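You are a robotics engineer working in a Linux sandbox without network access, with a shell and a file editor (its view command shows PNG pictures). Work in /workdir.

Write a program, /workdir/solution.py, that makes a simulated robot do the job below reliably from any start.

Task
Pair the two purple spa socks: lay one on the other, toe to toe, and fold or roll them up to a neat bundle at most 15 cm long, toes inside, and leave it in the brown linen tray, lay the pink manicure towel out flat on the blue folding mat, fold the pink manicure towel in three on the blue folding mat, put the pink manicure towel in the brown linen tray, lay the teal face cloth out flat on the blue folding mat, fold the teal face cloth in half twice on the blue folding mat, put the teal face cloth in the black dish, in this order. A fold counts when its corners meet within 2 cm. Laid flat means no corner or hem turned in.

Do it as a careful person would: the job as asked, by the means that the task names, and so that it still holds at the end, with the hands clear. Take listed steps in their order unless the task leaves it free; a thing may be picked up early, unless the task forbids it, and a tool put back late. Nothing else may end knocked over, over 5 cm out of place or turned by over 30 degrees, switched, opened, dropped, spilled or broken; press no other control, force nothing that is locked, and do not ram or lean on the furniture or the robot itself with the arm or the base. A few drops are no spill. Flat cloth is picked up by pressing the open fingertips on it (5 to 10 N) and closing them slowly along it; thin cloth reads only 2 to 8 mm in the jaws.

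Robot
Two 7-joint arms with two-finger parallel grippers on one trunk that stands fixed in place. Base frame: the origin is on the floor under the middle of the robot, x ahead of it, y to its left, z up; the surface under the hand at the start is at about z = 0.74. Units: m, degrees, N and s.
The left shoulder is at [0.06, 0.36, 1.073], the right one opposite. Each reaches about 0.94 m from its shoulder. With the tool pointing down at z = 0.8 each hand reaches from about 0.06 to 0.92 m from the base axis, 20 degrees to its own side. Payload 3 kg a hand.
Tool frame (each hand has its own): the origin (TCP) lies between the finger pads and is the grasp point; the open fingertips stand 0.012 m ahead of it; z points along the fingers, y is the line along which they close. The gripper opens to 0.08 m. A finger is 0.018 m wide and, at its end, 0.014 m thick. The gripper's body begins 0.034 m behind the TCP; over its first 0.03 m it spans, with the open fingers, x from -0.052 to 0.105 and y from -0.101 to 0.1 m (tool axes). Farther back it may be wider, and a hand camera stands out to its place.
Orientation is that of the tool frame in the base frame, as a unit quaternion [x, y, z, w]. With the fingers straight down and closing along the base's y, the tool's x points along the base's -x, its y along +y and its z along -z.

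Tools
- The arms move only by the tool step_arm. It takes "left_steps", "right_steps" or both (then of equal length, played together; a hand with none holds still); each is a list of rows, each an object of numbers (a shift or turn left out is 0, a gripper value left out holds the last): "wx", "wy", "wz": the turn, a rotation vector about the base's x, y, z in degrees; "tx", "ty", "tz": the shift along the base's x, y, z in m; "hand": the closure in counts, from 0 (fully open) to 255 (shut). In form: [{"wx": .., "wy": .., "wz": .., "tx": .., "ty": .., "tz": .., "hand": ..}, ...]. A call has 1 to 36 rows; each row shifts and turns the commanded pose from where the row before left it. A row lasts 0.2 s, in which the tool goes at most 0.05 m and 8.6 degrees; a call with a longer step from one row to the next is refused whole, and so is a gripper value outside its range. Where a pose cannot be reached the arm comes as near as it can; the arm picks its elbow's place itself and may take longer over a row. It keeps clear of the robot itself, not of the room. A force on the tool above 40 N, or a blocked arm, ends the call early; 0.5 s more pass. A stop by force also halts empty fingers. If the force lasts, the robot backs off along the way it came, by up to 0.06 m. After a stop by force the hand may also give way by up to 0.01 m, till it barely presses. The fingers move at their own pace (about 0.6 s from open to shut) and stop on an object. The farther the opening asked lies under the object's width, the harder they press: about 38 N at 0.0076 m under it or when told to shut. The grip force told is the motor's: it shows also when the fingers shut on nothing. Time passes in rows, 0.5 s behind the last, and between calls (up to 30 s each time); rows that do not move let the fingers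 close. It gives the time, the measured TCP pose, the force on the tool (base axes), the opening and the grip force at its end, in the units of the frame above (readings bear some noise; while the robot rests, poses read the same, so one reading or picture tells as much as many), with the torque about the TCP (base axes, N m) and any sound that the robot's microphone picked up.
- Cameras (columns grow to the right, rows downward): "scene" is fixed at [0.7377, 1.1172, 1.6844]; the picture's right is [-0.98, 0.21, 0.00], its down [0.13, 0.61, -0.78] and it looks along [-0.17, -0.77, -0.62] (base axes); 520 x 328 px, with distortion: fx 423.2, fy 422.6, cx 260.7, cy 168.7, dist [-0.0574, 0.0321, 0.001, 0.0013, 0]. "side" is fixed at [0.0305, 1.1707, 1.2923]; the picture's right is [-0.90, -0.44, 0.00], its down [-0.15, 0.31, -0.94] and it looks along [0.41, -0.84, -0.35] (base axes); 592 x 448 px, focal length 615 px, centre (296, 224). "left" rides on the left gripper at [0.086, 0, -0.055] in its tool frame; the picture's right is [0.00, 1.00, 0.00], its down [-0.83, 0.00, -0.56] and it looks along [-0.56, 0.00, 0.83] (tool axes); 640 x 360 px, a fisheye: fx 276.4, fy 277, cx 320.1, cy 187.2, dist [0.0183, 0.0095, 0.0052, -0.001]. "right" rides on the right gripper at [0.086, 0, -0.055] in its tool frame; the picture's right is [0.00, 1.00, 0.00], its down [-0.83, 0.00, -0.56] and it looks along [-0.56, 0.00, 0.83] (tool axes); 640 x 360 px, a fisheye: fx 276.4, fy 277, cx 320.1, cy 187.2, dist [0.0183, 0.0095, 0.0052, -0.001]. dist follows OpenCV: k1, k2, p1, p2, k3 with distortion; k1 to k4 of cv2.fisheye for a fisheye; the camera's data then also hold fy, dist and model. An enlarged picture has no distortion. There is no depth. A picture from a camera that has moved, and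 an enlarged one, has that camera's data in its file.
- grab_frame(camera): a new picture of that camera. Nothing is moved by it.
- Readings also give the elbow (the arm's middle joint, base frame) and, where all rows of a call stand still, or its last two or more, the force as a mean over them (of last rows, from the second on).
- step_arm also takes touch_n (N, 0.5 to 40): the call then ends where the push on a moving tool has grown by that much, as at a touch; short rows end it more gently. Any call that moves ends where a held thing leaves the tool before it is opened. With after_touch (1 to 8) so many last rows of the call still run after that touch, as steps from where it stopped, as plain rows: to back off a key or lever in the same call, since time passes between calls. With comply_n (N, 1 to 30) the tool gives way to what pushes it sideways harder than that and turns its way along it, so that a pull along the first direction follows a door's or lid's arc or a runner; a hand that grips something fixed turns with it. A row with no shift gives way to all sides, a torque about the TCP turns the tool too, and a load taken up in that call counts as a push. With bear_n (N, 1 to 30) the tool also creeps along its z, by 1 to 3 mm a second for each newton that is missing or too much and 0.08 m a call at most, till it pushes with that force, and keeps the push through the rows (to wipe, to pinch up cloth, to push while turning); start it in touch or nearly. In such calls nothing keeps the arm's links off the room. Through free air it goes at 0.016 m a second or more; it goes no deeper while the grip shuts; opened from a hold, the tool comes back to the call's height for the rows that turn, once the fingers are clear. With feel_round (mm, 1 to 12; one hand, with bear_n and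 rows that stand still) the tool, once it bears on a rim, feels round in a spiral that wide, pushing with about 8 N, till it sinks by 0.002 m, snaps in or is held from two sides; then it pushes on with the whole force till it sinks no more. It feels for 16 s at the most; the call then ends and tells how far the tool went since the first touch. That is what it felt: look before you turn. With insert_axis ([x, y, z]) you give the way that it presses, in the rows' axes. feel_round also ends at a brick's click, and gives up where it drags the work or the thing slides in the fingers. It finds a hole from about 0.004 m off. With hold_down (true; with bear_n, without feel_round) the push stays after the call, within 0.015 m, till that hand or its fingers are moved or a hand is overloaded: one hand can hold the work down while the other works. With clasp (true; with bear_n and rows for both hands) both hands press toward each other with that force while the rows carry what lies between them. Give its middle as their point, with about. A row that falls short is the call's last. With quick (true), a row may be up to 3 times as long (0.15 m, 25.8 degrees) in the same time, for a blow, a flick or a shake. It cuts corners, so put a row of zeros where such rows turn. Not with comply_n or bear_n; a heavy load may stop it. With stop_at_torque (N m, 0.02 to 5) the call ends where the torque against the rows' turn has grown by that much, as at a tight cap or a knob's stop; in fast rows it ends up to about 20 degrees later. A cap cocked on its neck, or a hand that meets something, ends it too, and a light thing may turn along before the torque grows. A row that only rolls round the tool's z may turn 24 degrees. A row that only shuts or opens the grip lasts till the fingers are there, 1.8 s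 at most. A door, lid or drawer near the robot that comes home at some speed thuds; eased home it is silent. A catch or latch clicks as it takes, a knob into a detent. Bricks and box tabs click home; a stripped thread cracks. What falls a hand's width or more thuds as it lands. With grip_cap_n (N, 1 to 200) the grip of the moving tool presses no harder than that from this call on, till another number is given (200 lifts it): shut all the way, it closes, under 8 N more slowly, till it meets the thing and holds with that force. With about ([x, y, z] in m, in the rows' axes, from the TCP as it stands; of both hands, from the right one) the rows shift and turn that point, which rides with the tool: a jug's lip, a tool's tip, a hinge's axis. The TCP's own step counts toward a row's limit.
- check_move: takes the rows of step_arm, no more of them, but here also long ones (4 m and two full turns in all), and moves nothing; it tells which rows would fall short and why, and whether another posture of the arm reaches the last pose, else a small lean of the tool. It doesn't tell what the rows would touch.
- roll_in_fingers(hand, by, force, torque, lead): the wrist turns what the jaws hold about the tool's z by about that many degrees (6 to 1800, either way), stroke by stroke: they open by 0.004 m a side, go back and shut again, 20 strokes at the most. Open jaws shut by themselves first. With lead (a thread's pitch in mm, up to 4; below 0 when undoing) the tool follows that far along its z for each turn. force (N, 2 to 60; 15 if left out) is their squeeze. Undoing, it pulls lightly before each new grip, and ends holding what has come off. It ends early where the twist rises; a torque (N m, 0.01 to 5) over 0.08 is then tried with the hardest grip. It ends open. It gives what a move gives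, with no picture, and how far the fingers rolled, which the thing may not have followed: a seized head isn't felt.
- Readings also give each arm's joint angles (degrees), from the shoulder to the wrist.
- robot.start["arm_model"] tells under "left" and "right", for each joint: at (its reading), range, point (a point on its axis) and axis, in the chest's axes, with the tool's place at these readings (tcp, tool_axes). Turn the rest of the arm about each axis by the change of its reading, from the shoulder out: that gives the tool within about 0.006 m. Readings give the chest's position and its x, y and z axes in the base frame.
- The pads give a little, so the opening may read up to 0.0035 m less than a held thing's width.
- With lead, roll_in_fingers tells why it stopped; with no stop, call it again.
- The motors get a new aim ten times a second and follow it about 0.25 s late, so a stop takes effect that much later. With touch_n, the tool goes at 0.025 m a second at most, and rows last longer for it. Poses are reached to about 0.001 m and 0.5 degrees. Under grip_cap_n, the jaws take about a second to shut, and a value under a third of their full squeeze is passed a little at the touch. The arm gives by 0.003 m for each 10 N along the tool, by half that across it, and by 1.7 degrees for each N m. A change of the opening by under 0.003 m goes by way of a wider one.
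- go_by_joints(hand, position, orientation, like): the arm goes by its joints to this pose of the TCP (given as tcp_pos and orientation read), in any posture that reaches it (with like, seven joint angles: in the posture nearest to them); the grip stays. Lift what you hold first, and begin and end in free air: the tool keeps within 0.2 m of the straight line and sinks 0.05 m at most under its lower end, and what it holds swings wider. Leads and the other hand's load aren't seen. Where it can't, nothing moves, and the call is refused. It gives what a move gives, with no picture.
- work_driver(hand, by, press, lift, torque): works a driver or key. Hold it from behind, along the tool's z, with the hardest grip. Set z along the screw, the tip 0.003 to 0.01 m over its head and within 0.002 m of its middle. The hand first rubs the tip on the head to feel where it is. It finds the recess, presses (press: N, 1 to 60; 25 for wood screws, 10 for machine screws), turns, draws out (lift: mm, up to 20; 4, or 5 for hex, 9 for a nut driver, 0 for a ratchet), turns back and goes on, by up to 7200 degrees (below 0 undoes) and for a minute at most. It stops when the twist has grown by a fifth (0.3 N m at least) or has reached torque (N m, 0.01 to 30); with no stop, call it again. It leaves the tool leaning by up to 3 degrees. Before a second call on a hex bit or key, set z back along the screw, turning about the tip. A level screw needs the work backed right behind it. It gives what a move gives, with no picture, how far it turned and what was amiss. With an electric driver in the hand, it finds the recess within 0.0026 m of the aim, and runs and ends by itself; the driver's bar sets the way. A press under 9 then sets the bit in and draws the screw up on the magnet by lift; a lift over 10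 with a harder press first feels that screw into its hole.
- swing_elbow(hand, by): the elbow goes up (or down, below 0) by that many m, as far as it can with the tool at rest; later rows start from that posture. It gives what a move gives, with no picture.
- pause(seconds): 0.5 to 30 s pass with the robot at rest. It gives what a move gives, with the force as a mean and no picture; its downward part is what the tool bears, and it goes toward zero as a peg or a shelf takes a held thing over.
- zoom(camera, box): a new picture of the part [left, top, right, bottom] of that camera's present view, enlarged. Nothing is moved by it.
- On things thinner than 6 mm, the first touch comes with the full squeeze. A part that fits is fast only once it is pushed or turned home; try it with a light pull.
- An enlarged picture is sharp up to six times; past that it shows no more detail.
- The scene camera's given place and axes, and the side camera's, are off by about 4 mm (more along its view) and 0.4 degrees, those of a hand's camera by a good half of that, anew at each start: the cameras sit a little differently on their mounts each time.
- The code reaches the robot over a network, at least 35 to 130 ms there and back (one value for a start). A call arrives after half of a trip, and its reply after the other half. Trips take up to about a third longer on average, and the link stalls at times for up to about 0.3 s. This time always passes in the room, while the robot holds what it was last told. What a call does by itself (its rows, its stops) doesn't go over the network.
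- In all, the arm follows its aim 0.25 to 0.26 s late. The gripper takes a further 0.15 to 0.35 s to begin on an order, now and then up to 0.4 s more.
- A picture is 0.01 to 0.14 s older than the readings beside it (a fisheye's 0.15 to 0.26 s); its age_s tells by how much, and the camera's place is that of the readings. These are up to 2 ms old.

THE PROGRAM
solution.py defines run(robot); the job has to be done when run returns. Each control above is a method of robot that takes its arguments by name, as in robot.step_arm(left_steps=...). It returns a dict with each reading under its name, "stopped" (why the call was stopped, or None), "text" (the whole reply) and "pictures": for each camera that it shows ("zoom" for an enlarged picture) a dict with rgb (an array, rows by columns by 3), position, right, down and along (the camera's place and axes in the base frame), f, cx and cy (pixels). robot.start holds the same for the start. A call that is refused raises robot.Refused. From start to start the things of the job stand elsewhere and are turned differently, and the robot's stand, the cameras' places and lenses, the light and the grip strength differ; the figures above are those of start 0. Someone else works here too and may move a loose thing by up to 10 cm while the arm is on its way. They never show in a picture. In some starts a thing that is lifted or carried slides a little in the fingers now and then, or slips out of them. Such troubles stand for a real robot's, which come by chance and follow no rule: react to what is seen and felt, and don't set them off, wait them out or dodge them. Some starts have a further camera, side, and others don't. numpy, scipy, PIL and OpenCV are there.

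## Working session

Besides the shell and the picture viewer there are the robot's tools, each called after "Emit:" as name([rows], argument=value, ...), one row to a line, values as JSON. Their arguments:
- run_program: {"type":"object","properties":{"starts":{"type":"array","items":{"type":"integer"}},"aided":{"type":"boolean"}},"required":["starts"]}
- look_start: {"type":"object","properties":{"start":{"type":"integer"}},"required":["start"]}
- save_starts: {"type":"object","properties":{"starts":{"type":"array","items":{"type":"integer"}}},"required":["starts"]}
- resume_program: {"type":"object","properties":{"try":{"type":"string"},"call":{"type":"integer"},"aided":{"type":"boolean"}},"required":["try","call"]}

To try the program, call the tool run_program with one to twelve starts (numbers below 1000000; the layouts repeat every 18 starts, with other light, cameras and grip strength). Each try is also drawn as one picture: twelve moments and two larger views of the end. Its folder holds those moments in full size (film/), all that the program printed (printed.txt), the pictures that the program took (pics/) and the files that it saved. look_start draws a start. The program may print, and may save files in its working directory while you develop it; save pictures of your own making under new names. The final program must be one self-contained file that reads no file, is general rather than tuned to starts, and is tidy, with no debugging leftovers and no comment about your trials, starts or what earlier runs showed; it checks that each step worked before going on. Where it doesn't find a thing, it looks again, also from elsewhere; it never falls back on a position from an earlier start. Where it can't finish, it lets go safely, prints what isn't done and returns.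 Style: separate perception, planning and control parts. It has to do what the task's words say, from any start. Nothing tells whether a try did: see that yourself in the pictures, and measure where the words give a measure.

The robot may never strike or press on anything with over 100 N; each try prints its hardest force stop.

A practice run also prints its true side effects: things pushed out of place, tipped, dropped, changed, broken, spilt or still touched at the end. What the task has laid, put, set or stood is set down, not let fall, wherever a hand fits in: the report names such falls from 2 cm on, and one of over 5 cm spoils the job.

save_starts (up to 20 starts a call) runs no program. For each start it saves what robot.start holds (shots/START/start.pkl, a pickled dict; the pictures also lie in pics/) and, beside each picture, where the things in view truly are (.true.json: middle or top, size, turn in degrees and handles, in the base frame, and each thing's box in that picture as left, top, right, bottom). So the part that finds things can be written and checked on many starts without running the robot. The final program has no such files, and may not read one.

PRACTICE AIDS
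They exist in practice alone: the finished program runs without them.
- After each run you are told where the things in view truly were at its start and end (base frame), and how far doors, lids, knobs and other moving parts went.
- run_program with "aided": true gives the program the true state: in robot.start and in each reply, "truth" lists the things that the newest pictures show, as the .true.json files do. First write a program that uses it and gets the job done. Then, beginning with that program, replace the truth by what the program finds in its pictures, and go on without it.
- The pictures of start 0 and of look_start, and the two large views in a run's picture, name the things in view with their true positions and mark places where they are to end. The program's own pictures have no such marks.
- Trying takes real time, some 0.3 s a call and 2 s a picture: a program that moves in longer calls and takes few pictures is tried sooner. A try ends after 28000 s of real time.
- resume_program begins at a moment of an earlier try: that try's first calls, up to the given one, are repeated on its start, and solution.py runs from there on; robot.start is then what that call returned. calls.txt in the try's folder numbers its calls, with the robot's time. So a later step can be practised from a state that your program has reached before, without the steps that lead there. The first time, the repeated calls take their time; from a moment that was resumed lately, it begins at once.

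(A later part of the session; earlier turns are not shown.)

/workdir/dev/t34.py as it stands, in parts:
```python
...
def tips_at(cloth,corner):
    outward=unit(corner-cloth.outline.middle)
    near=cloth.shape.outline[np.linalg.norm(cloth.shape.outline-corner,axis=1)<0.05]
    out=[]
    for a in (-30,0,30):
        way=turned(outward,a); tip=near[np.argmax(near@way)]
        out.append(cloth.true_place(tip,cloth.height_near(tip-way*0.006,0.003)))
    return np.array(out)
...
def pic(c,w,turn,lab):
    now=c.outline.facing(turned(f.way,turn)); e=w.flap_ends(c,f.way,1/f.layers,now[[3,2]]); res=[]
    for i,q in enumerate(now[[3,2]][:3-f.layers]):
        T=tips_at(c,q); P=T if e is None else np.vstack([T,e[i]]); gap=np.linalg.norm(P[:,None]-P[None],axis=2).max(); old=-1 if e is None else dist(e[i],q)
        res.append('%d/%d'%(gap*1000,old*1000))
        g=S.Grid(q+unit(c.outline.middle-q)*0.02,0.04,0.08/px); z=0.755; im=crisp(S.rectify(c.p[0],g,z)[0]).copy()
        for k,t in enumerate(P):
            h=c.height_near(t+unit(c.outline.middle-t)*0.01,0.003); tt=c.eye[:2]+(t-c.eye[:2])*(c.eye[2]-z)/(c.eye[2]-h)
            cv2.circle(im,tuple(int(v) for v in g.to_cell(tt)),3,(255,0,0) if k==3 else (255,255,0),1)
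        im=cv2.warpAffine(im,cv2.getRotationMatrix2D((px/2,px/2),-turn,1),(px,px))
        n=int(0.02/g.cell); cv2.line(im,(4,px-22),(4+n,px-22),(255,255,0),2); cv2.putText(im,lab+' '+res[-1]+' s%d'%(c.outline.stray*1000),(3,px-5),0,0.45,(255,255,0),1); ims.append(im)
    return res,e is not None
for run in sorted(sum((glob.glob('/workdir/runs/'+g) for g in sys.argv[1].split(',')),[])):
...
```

View /workdir/v/a.png

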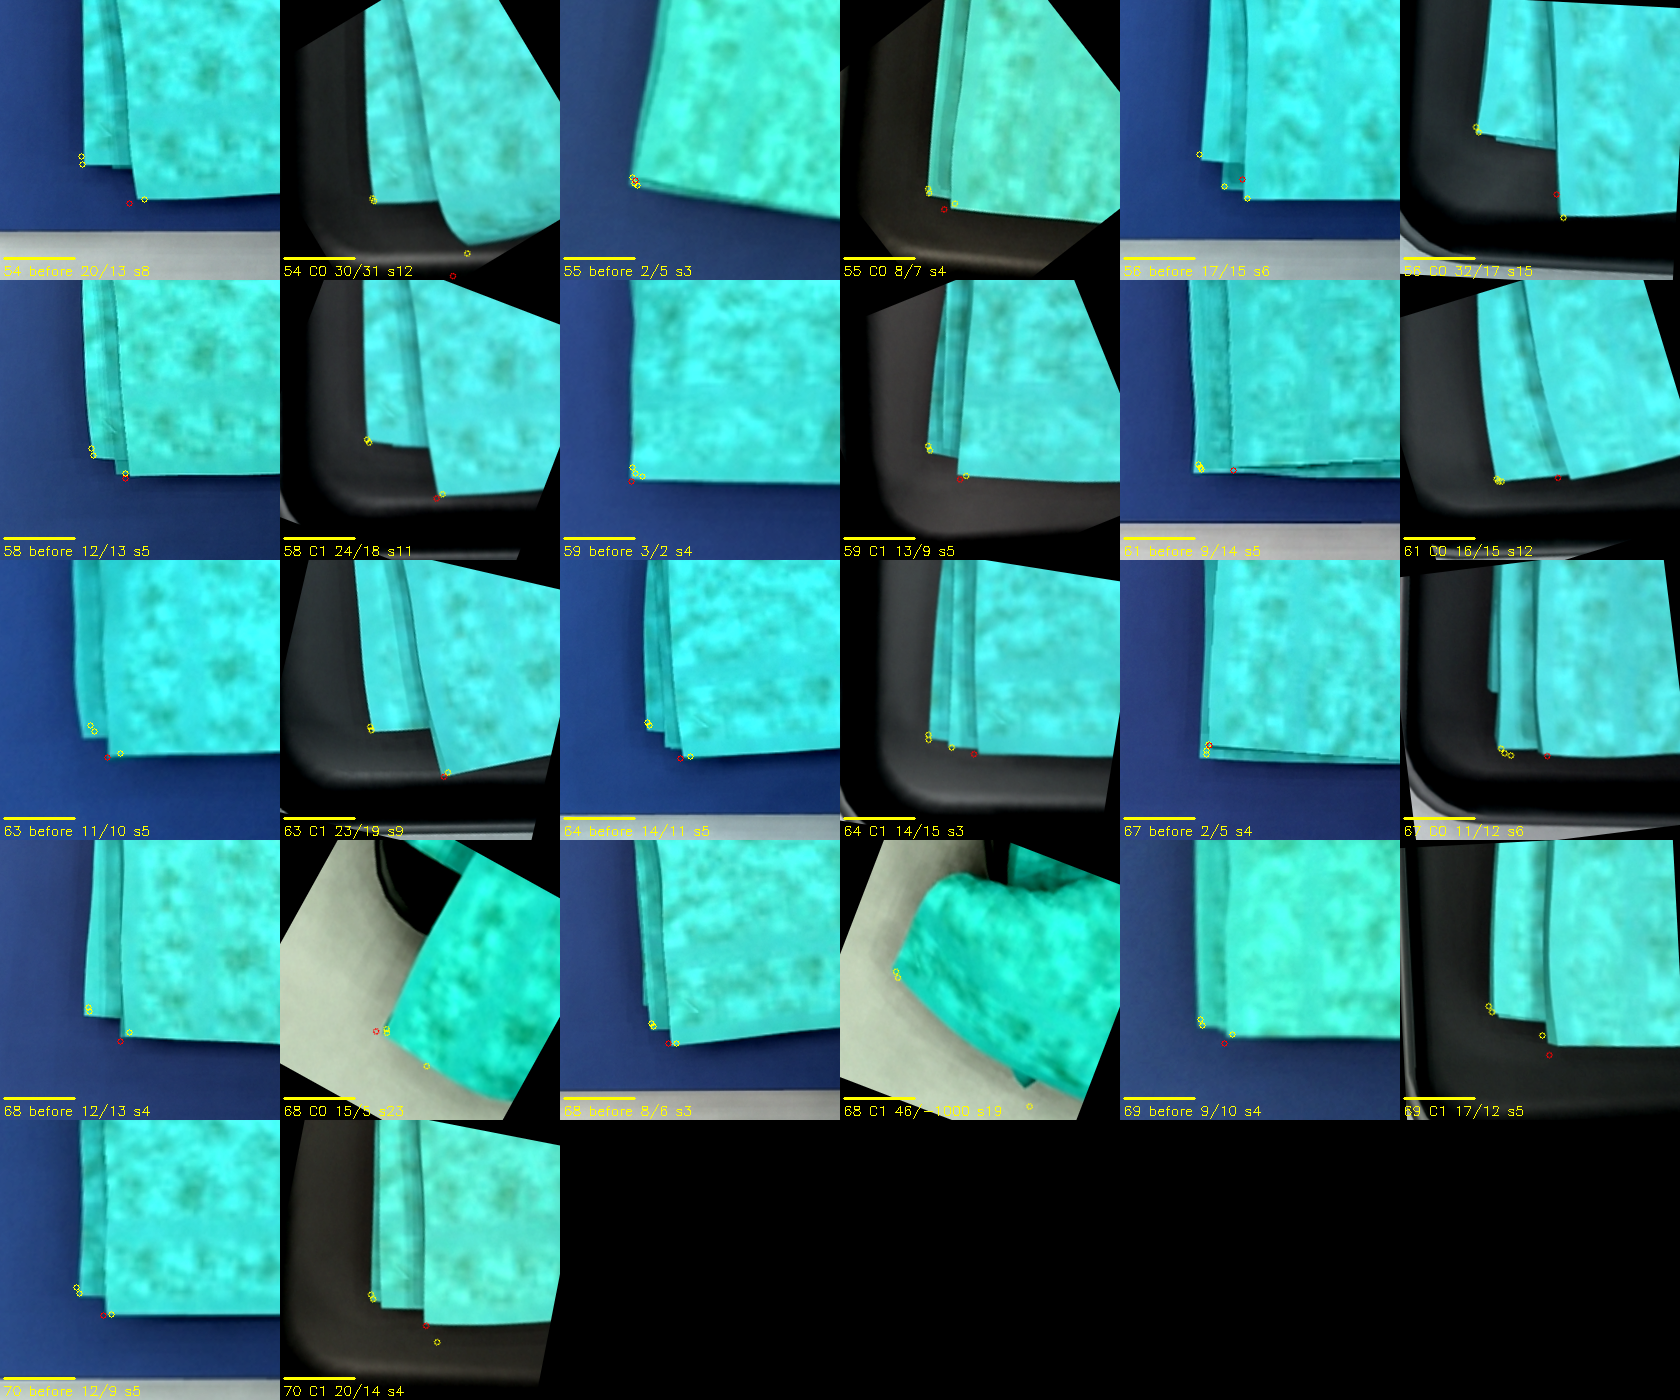

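```bash
cd /workdir/dev; sed -i 's|out.append(cloth.true_place(tip,cloth.height_near(tip-way\*0.006,0.003)))|out.append(cloth.true_place(tip,np.clip(cloth.height_near(tip-way*0.007,0.004),cloth.z,cloth.level(80))))|; s|res.append(.%d/%d.%(gap\*1000,old\*1000))|res.append("%d/%d"%(gap*1000,old*1000)); vec.append(None if e is None else (turned(e[i]-T[0],-turn)*1000).round().tolist())|; s|return res,e is not None|return res,vec|; s|; res=\[\]|; res=[]; vec=[]|' t34.py; python3 t34.py '018_*' teal C 280; python3 t34.py '015_*,017_*' pink . 200
```

```text
54 C0 before (['20/13'], [[13.0, 13.0]]) after (['31/31'], [[21.0, 23.0]]) stray 8.2 13.0 [ 12. -15.  18.  -1.]
55 C0 before (['2/5'], [[1.0, 1.0]]) after (['8/7'], [[6.0, 4.0]]) stray 3.8 4.2 [ 0. -3.  2. -4.]
56 C0 before (['17/15'], [[7.0, 11.0]]) after (['32/17'], [[17.0, 21.0]]) stray 6.5 15.3 [ 7.  1.  6. -5.]
58 C1 before (['12/13'], [[8.0, 9.0]]) after (['24/18'], [[14.0, 19.0]]) stray 5.0 11.0 [ 4. -2.  1.  0.]
59 C1 before (['3/2'], [[4.0, -0.0]]) after (['13/9'], [[9.0, 9.0]]) stray 4.8 5.1 [-0.  3.  4.  3.]
61 C0 before (['9/14'], [[2.0, 9.0]]) after (['16/15'], [[-3.0, 16.0]]) stray 5.8 12.8 [-10.  -5.  37. -17.]
63 C1 before (['11/10'], [[8.0, 5.0]]) after (['24/19'], [[12.0, 20.0]]) stray 5.3 10.0 [ 3. -7.  8. -1.]
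64 C1 before (['14/11'], [[9.0, 9.0]]) after (['14/15'], [[5.0, 13.0]]) stray 5.4 3.8 [ 5. -5.  1.  5.]
67 C0 before (['2/5'], [[-1.0, 1.0]]) after (['11/12'], [[1.0, 12.0]]) stray 4.3 6.4 [  1. -17.  14.  -1.]
68 C0 before (['12/13'], [[9.0, 9.0]]) after (['15/5'], [[1.0, -3.0]]) stray 4.9 23.7 [-14.  22.  56. -35.]
68 C1 before (['8/6'], [[5.0, 5.0]]) after (['41/-1000'], [None]) stray 3.5 20.0 [ -7.  43.  46. -38.]
69 C1 before (['9/10'], [[7.0, 6.0]]) after (['17/12'], [[10.0, 14.0]]) stray 4.4 5.6 [ 0. -0.  4. -9.]
70 C1 before (['11/9'], [[8.0, 7.0]]) after (['20/14'], [[7.0, 15.0]]) stray 5.1 4.2 [  6. -10.  -0.   5.]
10  before (['48/0', '52/5'], [[-4.0, 3.0], [-6.0, 52.0]]) after (['49/1', '49/3'], [[-0.0, 1.0], [14.0, 47.0]]) stray 3.5 3.4 [ 6.  1. -1. -3.]
16  before (['47/7', '41/12'], [[1.0, -2.0], [0.0, 29.0]]) after (['49/13', '42/9'], [[2.0, -8.0], [19.0, 38.0]]) stray 4.6 5.5 [  4. -10.  -4.  -1.]
2  before (['49/2', '51/6'], [[-3.0, -2.0], [-6.0, 51.0]]) after (['47/5', '35/2'], [[-3.0, -2.0], [14.0, 33.0]]) stray 3.9 3.5 [ 5. -1.  3. -0.]
7  before (['52/3', '43/2'], [[-3.0, -5.0], [-2.0, 42.0]]) after (['53/4', '5/6'], [[-6.0, -5.0], [2.0, 5.0]]) stray 4.8 5.6 [-3.  0.  1. -4.]
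30  before (['51/0', '49/2'], [[-1.0, 4.0], [-0.0, 50.0]]) after (['25/20', '48/4'], [[-11.0, -17.0], [17.0, 45.0]]) stray 4.7 3.9 [-11.  -5.   8.  13.]
32  before (['47/6', '48/3'], [[0.0, -3.0], [0.0, 49.0]]) after (['46/9', '27/3'], [[0.0, -4.0], [12.0, 25.0]]) stray 4.6 3.4 [7. 4. 4. 1.]
34  before (['49/3', '53/2'], [[-1.0, 0.0], [-2.0, 54.0]]) after (['46/5', '46/3'], [[-0.0, -0.0], [17.0, 44.0]]) stray 4.1 3.0 [ 5.  2.  0. -1.]
36  before (['52/4', '50/2'], [[-2.0, 2.0], [-2.0, 50.0]]) after (['50/-1000', '32/-1000'], [None, None]) stray 3.0 9.6 [-5. -7.  5. -0.]
38  before (['49/2', '54/1'], [[-2.0, 1.0], [-4.0, 54.0]]) after (['49/10', '51/3'], [[-3.0, -9.0], [21.0, 47.0]]) stray 6.4 8.0 [ 1. -8. 10. -0.]
40  before (['52/5', '48/3'], [[0.0, 4.0], [0.0, 48.0]]) after (['46/12', '3/12'], [[6.0, -5.0], [-0.0, 3.0]]) stray 4.3 9.2 [-6.  3.  5. -1.]
```

View /workdir/v/a.png

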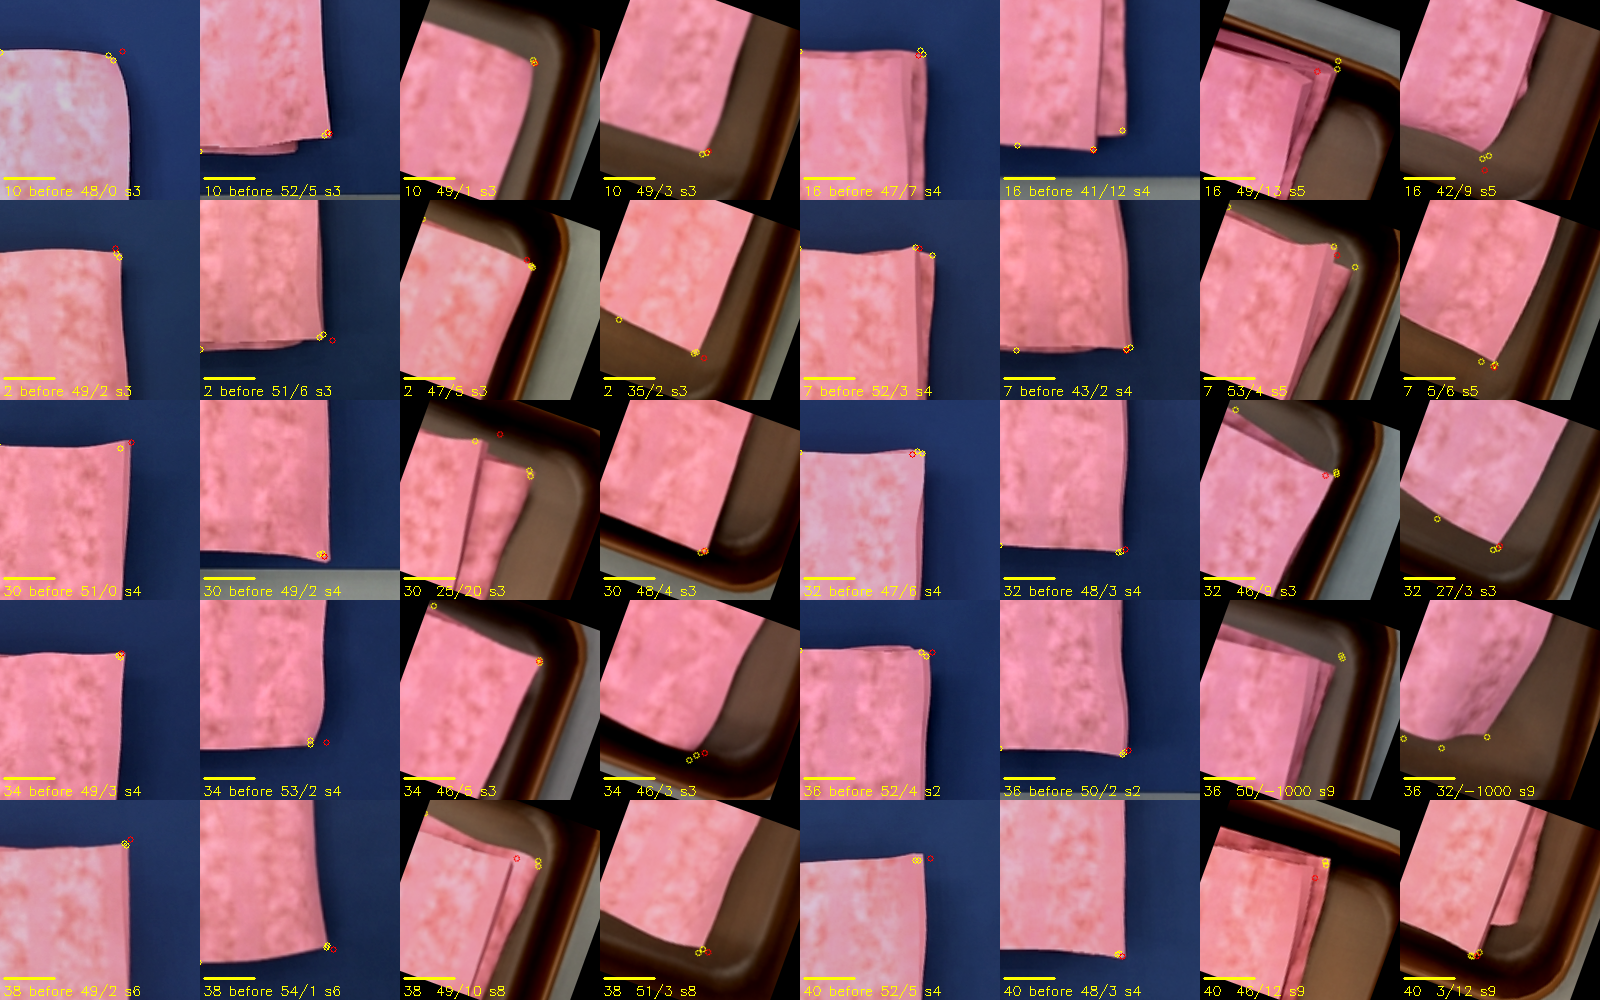

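```bash
cd /workdir/runs; for r in 018_*; do awk -v r=$r '/CYCLE/{m=$4} /teal_fold/{f=1} /FLAP 1/{ if(f) print r,m,$0; f=0} /FLAP 0/{f=0}' $r/log.txt; done | cut -c1-120 | sed 's/018_start//'
```

```text
54 A0 [395|1000s] FLAP 1 [[-4.0, -3.0], [6.0, -3.0]] gap 0.0133 misfit 0.0075 [ 0.0009 -0.0075 -0.0005  0.0053]
54 B0 [670|1767s] FLAP 1 [[0.0, 1.0], [-7.0, 1.0]] gap 0.0145 misfit 0.0054 [ 0.0037  0.0036  0.0054 -0.0023] s
54 C0 [956|2527s] FLAP 1 [[-8.0, -2.0], [-5.0, -2.0]] gap 0.0157 misfit 0.0096 [-0.0014  0.0001  0.0016  0.0069
54 A1 [1171|3118s] FLAP 1 [[-7.0, -5.0], [-5.0, -5.0]] gap 0.0149 misfit 0.0072 [-0.0026  0.0039  0.0037  0.002
55 B0 [148|372s] FLAP 1 [[-1.0, 9.0], [-8.0, 9.0]] gap 0.0178 misfit 0.0052 [ 0.0035  0.0024  0.0015 -0.0019] s
55 C0 [558|1438s] FLAP 1 [[4.0, 3.0], [4.0, 3.0]] gap 0.0117 misfit 0.0074 [-0.0021 -0.0061 -0.0034  0.0074] st
55 A0 [746|1975s] FLAP 1 [[2.0, 4.0], [-4.0, 4.0]] gap 0.0124 misfit 0.0080 [-0.0055 -0.008   0.0034  0.0057] s
55 B1 [1125|2984s] FLAP 1 [[5.0, 4.0], [-1.0, 4.0]] gap 0.0128 misfit 0.0068 [-0.0027 -0.0026  0.0022 -0.0068] 
56 C0 [497|1329s] FLAP 1 [[-8.0, 7.0], [-6.0, 7.0]] gap 0.0174 misfit 0.0081 [-0.0028  0.0011  0.0058  0.0081] 
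56 A0 [834|2283s] FLAP 1 [[-4.0, 7.0], [-4.0, 7.0]] gap 0.0138 misfit 0.0076 [-0.0024  0.0011 -0.0035  0.0076] 
56 B0 [1188|3344s] FLAP 1 [[-5.0, -2.0], [-3.0, -2.0]] gap 0.0124 misfit 0.0106 [ 0.0036 -0.0026  0.0069  0.006
58 B1 [320|861s] FLAP 1 [[-7.0, 3.0], [-7.0, 3.0]] gap 0.0144 misfit 0.0068 [-0.0017  0.0068 -0.0058 -0.0046] s
58 C1 [546|1466s] FLAP 1 [[-10.0, -1.0], [-1.0, -1.0]] gap 0.0167 misfit 0.0070 [ 0.0002  0.0001 -0.0007  0.005
58 A1 [852|2295s] FLAP 1 [[-8.0, -0.0], [6.0, -0.0]] gap 0.0146 misfit 0.0076 [ 0.0076  0.0031 -0.0008  0.0049]
58 B0 [1130|3078s] FLAP 1 [[-6.0, -2.0], [-8.0, -2.0]] gap 0.0153 misfit 0.0089 [-0.0003 -0.0033  0.0001  0.008
59 C1 [131|338s] FLAP 1 [[-4.0, -2.0], [3.0, -2.0]] gap 0.0112 misfit 0.0067 [ 0.0007 -0.0067  0.0037 -0.0045] 
59 A1 [565|1561s] FLAP 1 [[-11.0, -3.0], [-5.0, -3.0]] gap 0.0187 misfit 0.0075 [-0.0072 -0.0047  0.0075  0.003
59 B1 [1296|3598s] FLAP 1 [[-3.0, 7.0], [-3.0, 7.0]] gap 0.0128 misfit 0.0034 [ 0.0026 -0.0027 -0.0033  0.0015]
61 B0 [260|692s] FLAP 1 [[-0.0, 6.0], [-6.0, 6.0]] gap 0.0148 misfit 0.0110 [0.005  0.0036 0.011  0.0004] stray
61 C0 [674|1846s] FLAP 1 [[-6.0, 5.0], [-4.0, 5.0]] gap 0.0142 misfit 0.0074 [ 0.0061  0.0026 -0.0021  0.0074] 
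61 A0 [857|2352s] FLAP 1 [[-1.0, -3.0], [-6.0, -3.0]] gap 0.0138 misfit 0.0077 [ 0.0006 -0.0048  0.0071  0.0077
61 B1 [1207|3353s] FLAP 1 [[3.0, 0.0], [3.0, 0.0]] gap 0.0101 misfit 0.0050 [-0.0002  0.005   0.0043 -0.0035] s
63 A1 [306|832s] FLAP 1 [[-3.0, 3.0], [8.0, 3.0]] gap 0.0154 misfit 0.0032 [-0.0007  0.002  -0.0032  0.0003] st
63 B1 [612|1679s] FLAP 1 [[4.0, 3.0], [-4.0, 3.0]] gap 0.0120 misfit 0.0115 [ 0.0057 -0.0049  0.0115 -0.0002] s
63 C1 [876|2356s] FLAP 1 [[-4.0, 0.0], [-5.0, 0.0]] gap 0.0120 misfit 0.0053 [-0.0004 -0.0024  0.0032  0.0014] 
63 A0 [1066|2917s] FLAP 1 [[-5.0, 7.0], [-5.0, 7.0]] gap 0.0147 misfit 0.0115 [-0.0073  0.0002  0.0011  0.0115]
64 B1 [175|426s] FLAP 1 [[-0.0, 10.0], [-1.0, 10.0]] gap 0.0138 misfit 0.0080 [ 0.0027 -0.0014  0.0017 -0.0022]
64 C1 [887|2255s] FLAP 1 [[-6.0, 1.0], [-10.0, 1.0]] gap 0.0173 misfit 0.0040 [-0.004   0.0006  0.0007  0.0003]
67 B0 [543|1548s] FLAP 1 [[-7.0, 4.0], [-9.0, 4.0]] gap 0.0167 misfit 0.0073 [0.0016 0.0005 0.0034 0.0065] stra
67 C0 [843|2359s] FLAP 1 [[0.0, 3.0], [-9.0, 3.0]] gap 0.0169 misfit 0.0066 [-0.0066  0.0017 -0.0005  0.0015] s
67 A0 [1094|3084s] FLAP 1 [[-10.0, -3.0], [-5.0, -3.0]] gap 0.0171 misfit 0.0074 [0.0056 0.0032 0.0037 0.0074] 
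68 C0 [151|389s] FLAP 1 [[-12.0, 3.0], [-1.0, 3.0]] gap 0.0191 misfit 0.0078 [ 0.0029 -0.0007 -0.0054  0.0078] 
68 A0 [485|1380s] FLAP 1 [[2.0, -2.0], [10.0, -2.0]] gap 0.0170 misfit 0.0071 [ 0.0001 -0.0053  0.0071  0.0018]
68 B0 [825|2417s] FLAP 1 [[-7.0, -3.0], [0.0, -3.0]] gap 0.0146 misfit 0.0065 [-0.0006 -0.0019  0.0026  0.0065]
68 C1 [1176|3462s] FLAP 1 [[-7.0, -1.0], [-5.0, -1.0]] gap 0.0143 misfit 0.0080 [ 0.0012 -0.008  -0.0044 -0.002
69 A1 [169|455s] FLAP 1 [[-1.0, -5.0], [1.0, -5.0]] gap 0.0100 misfit 0.0054 [-0.0011  0.0016  0.005  -0.0054] 
69 B1 [468|1287s] FLAP 1 [[-5.0, -3.0], [-5.0, -3.0]] gap 0.0128 misfit 0.0087 [0.004  0.0035 0.0087 0.0048] st
69 C1 [740|2046s] FLAP 1 [[-3.0, 2.0], [-0.0, 2.0]] gap 0.0108 misfit 0.0079 [-0.0033 -0.0053 -0.0027  0.0079] 
69 A0 [921|2550s] FLAP 1 [[-9.0, -6.0], [3.0, -6.0]] gap 0.0175 misfit 0.0107 [-0.0037  0.0061  0.0056  0.0081]
69 B0 [1217|3391s] FLAP 1 [[1.0, -3.0], [1.0, -3.0]] gap 0.0088 misfit 0.0068 [ 0.002   0.0003  0.0068 -0.0029]
70 B1 [187|489s] FLAP 1 [[-5.0, -3.0], [-7.0, -3.0]] gap 0.0140 misfit 0.0074 [-0.002   0.0074  0.0042 -0.0019]
70 C1 [606|1691s] FLAP 1 [[-3.0, -3.0], [0.0, -3.0]] gap 0.0108 misfit 0.0068 [-0.0039  0.002   0.0068 -0.0008]
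70 A1 [872|2369s] FLAP 1 [[-5.0, 1.0], [-4.0, 1.0]] gap 0.0119 misfit 0.0145 [ 0.0145 -0.0005  0.0007 -0.003 ] 
70 B0 [1085|2951s] FLAP 1 [[-2.0, 0.0], [-0.0, 0.0]] gap 0.0090 misfit 0.0082 [ 0.0035 -0.002   0.0082  0.0048]
```

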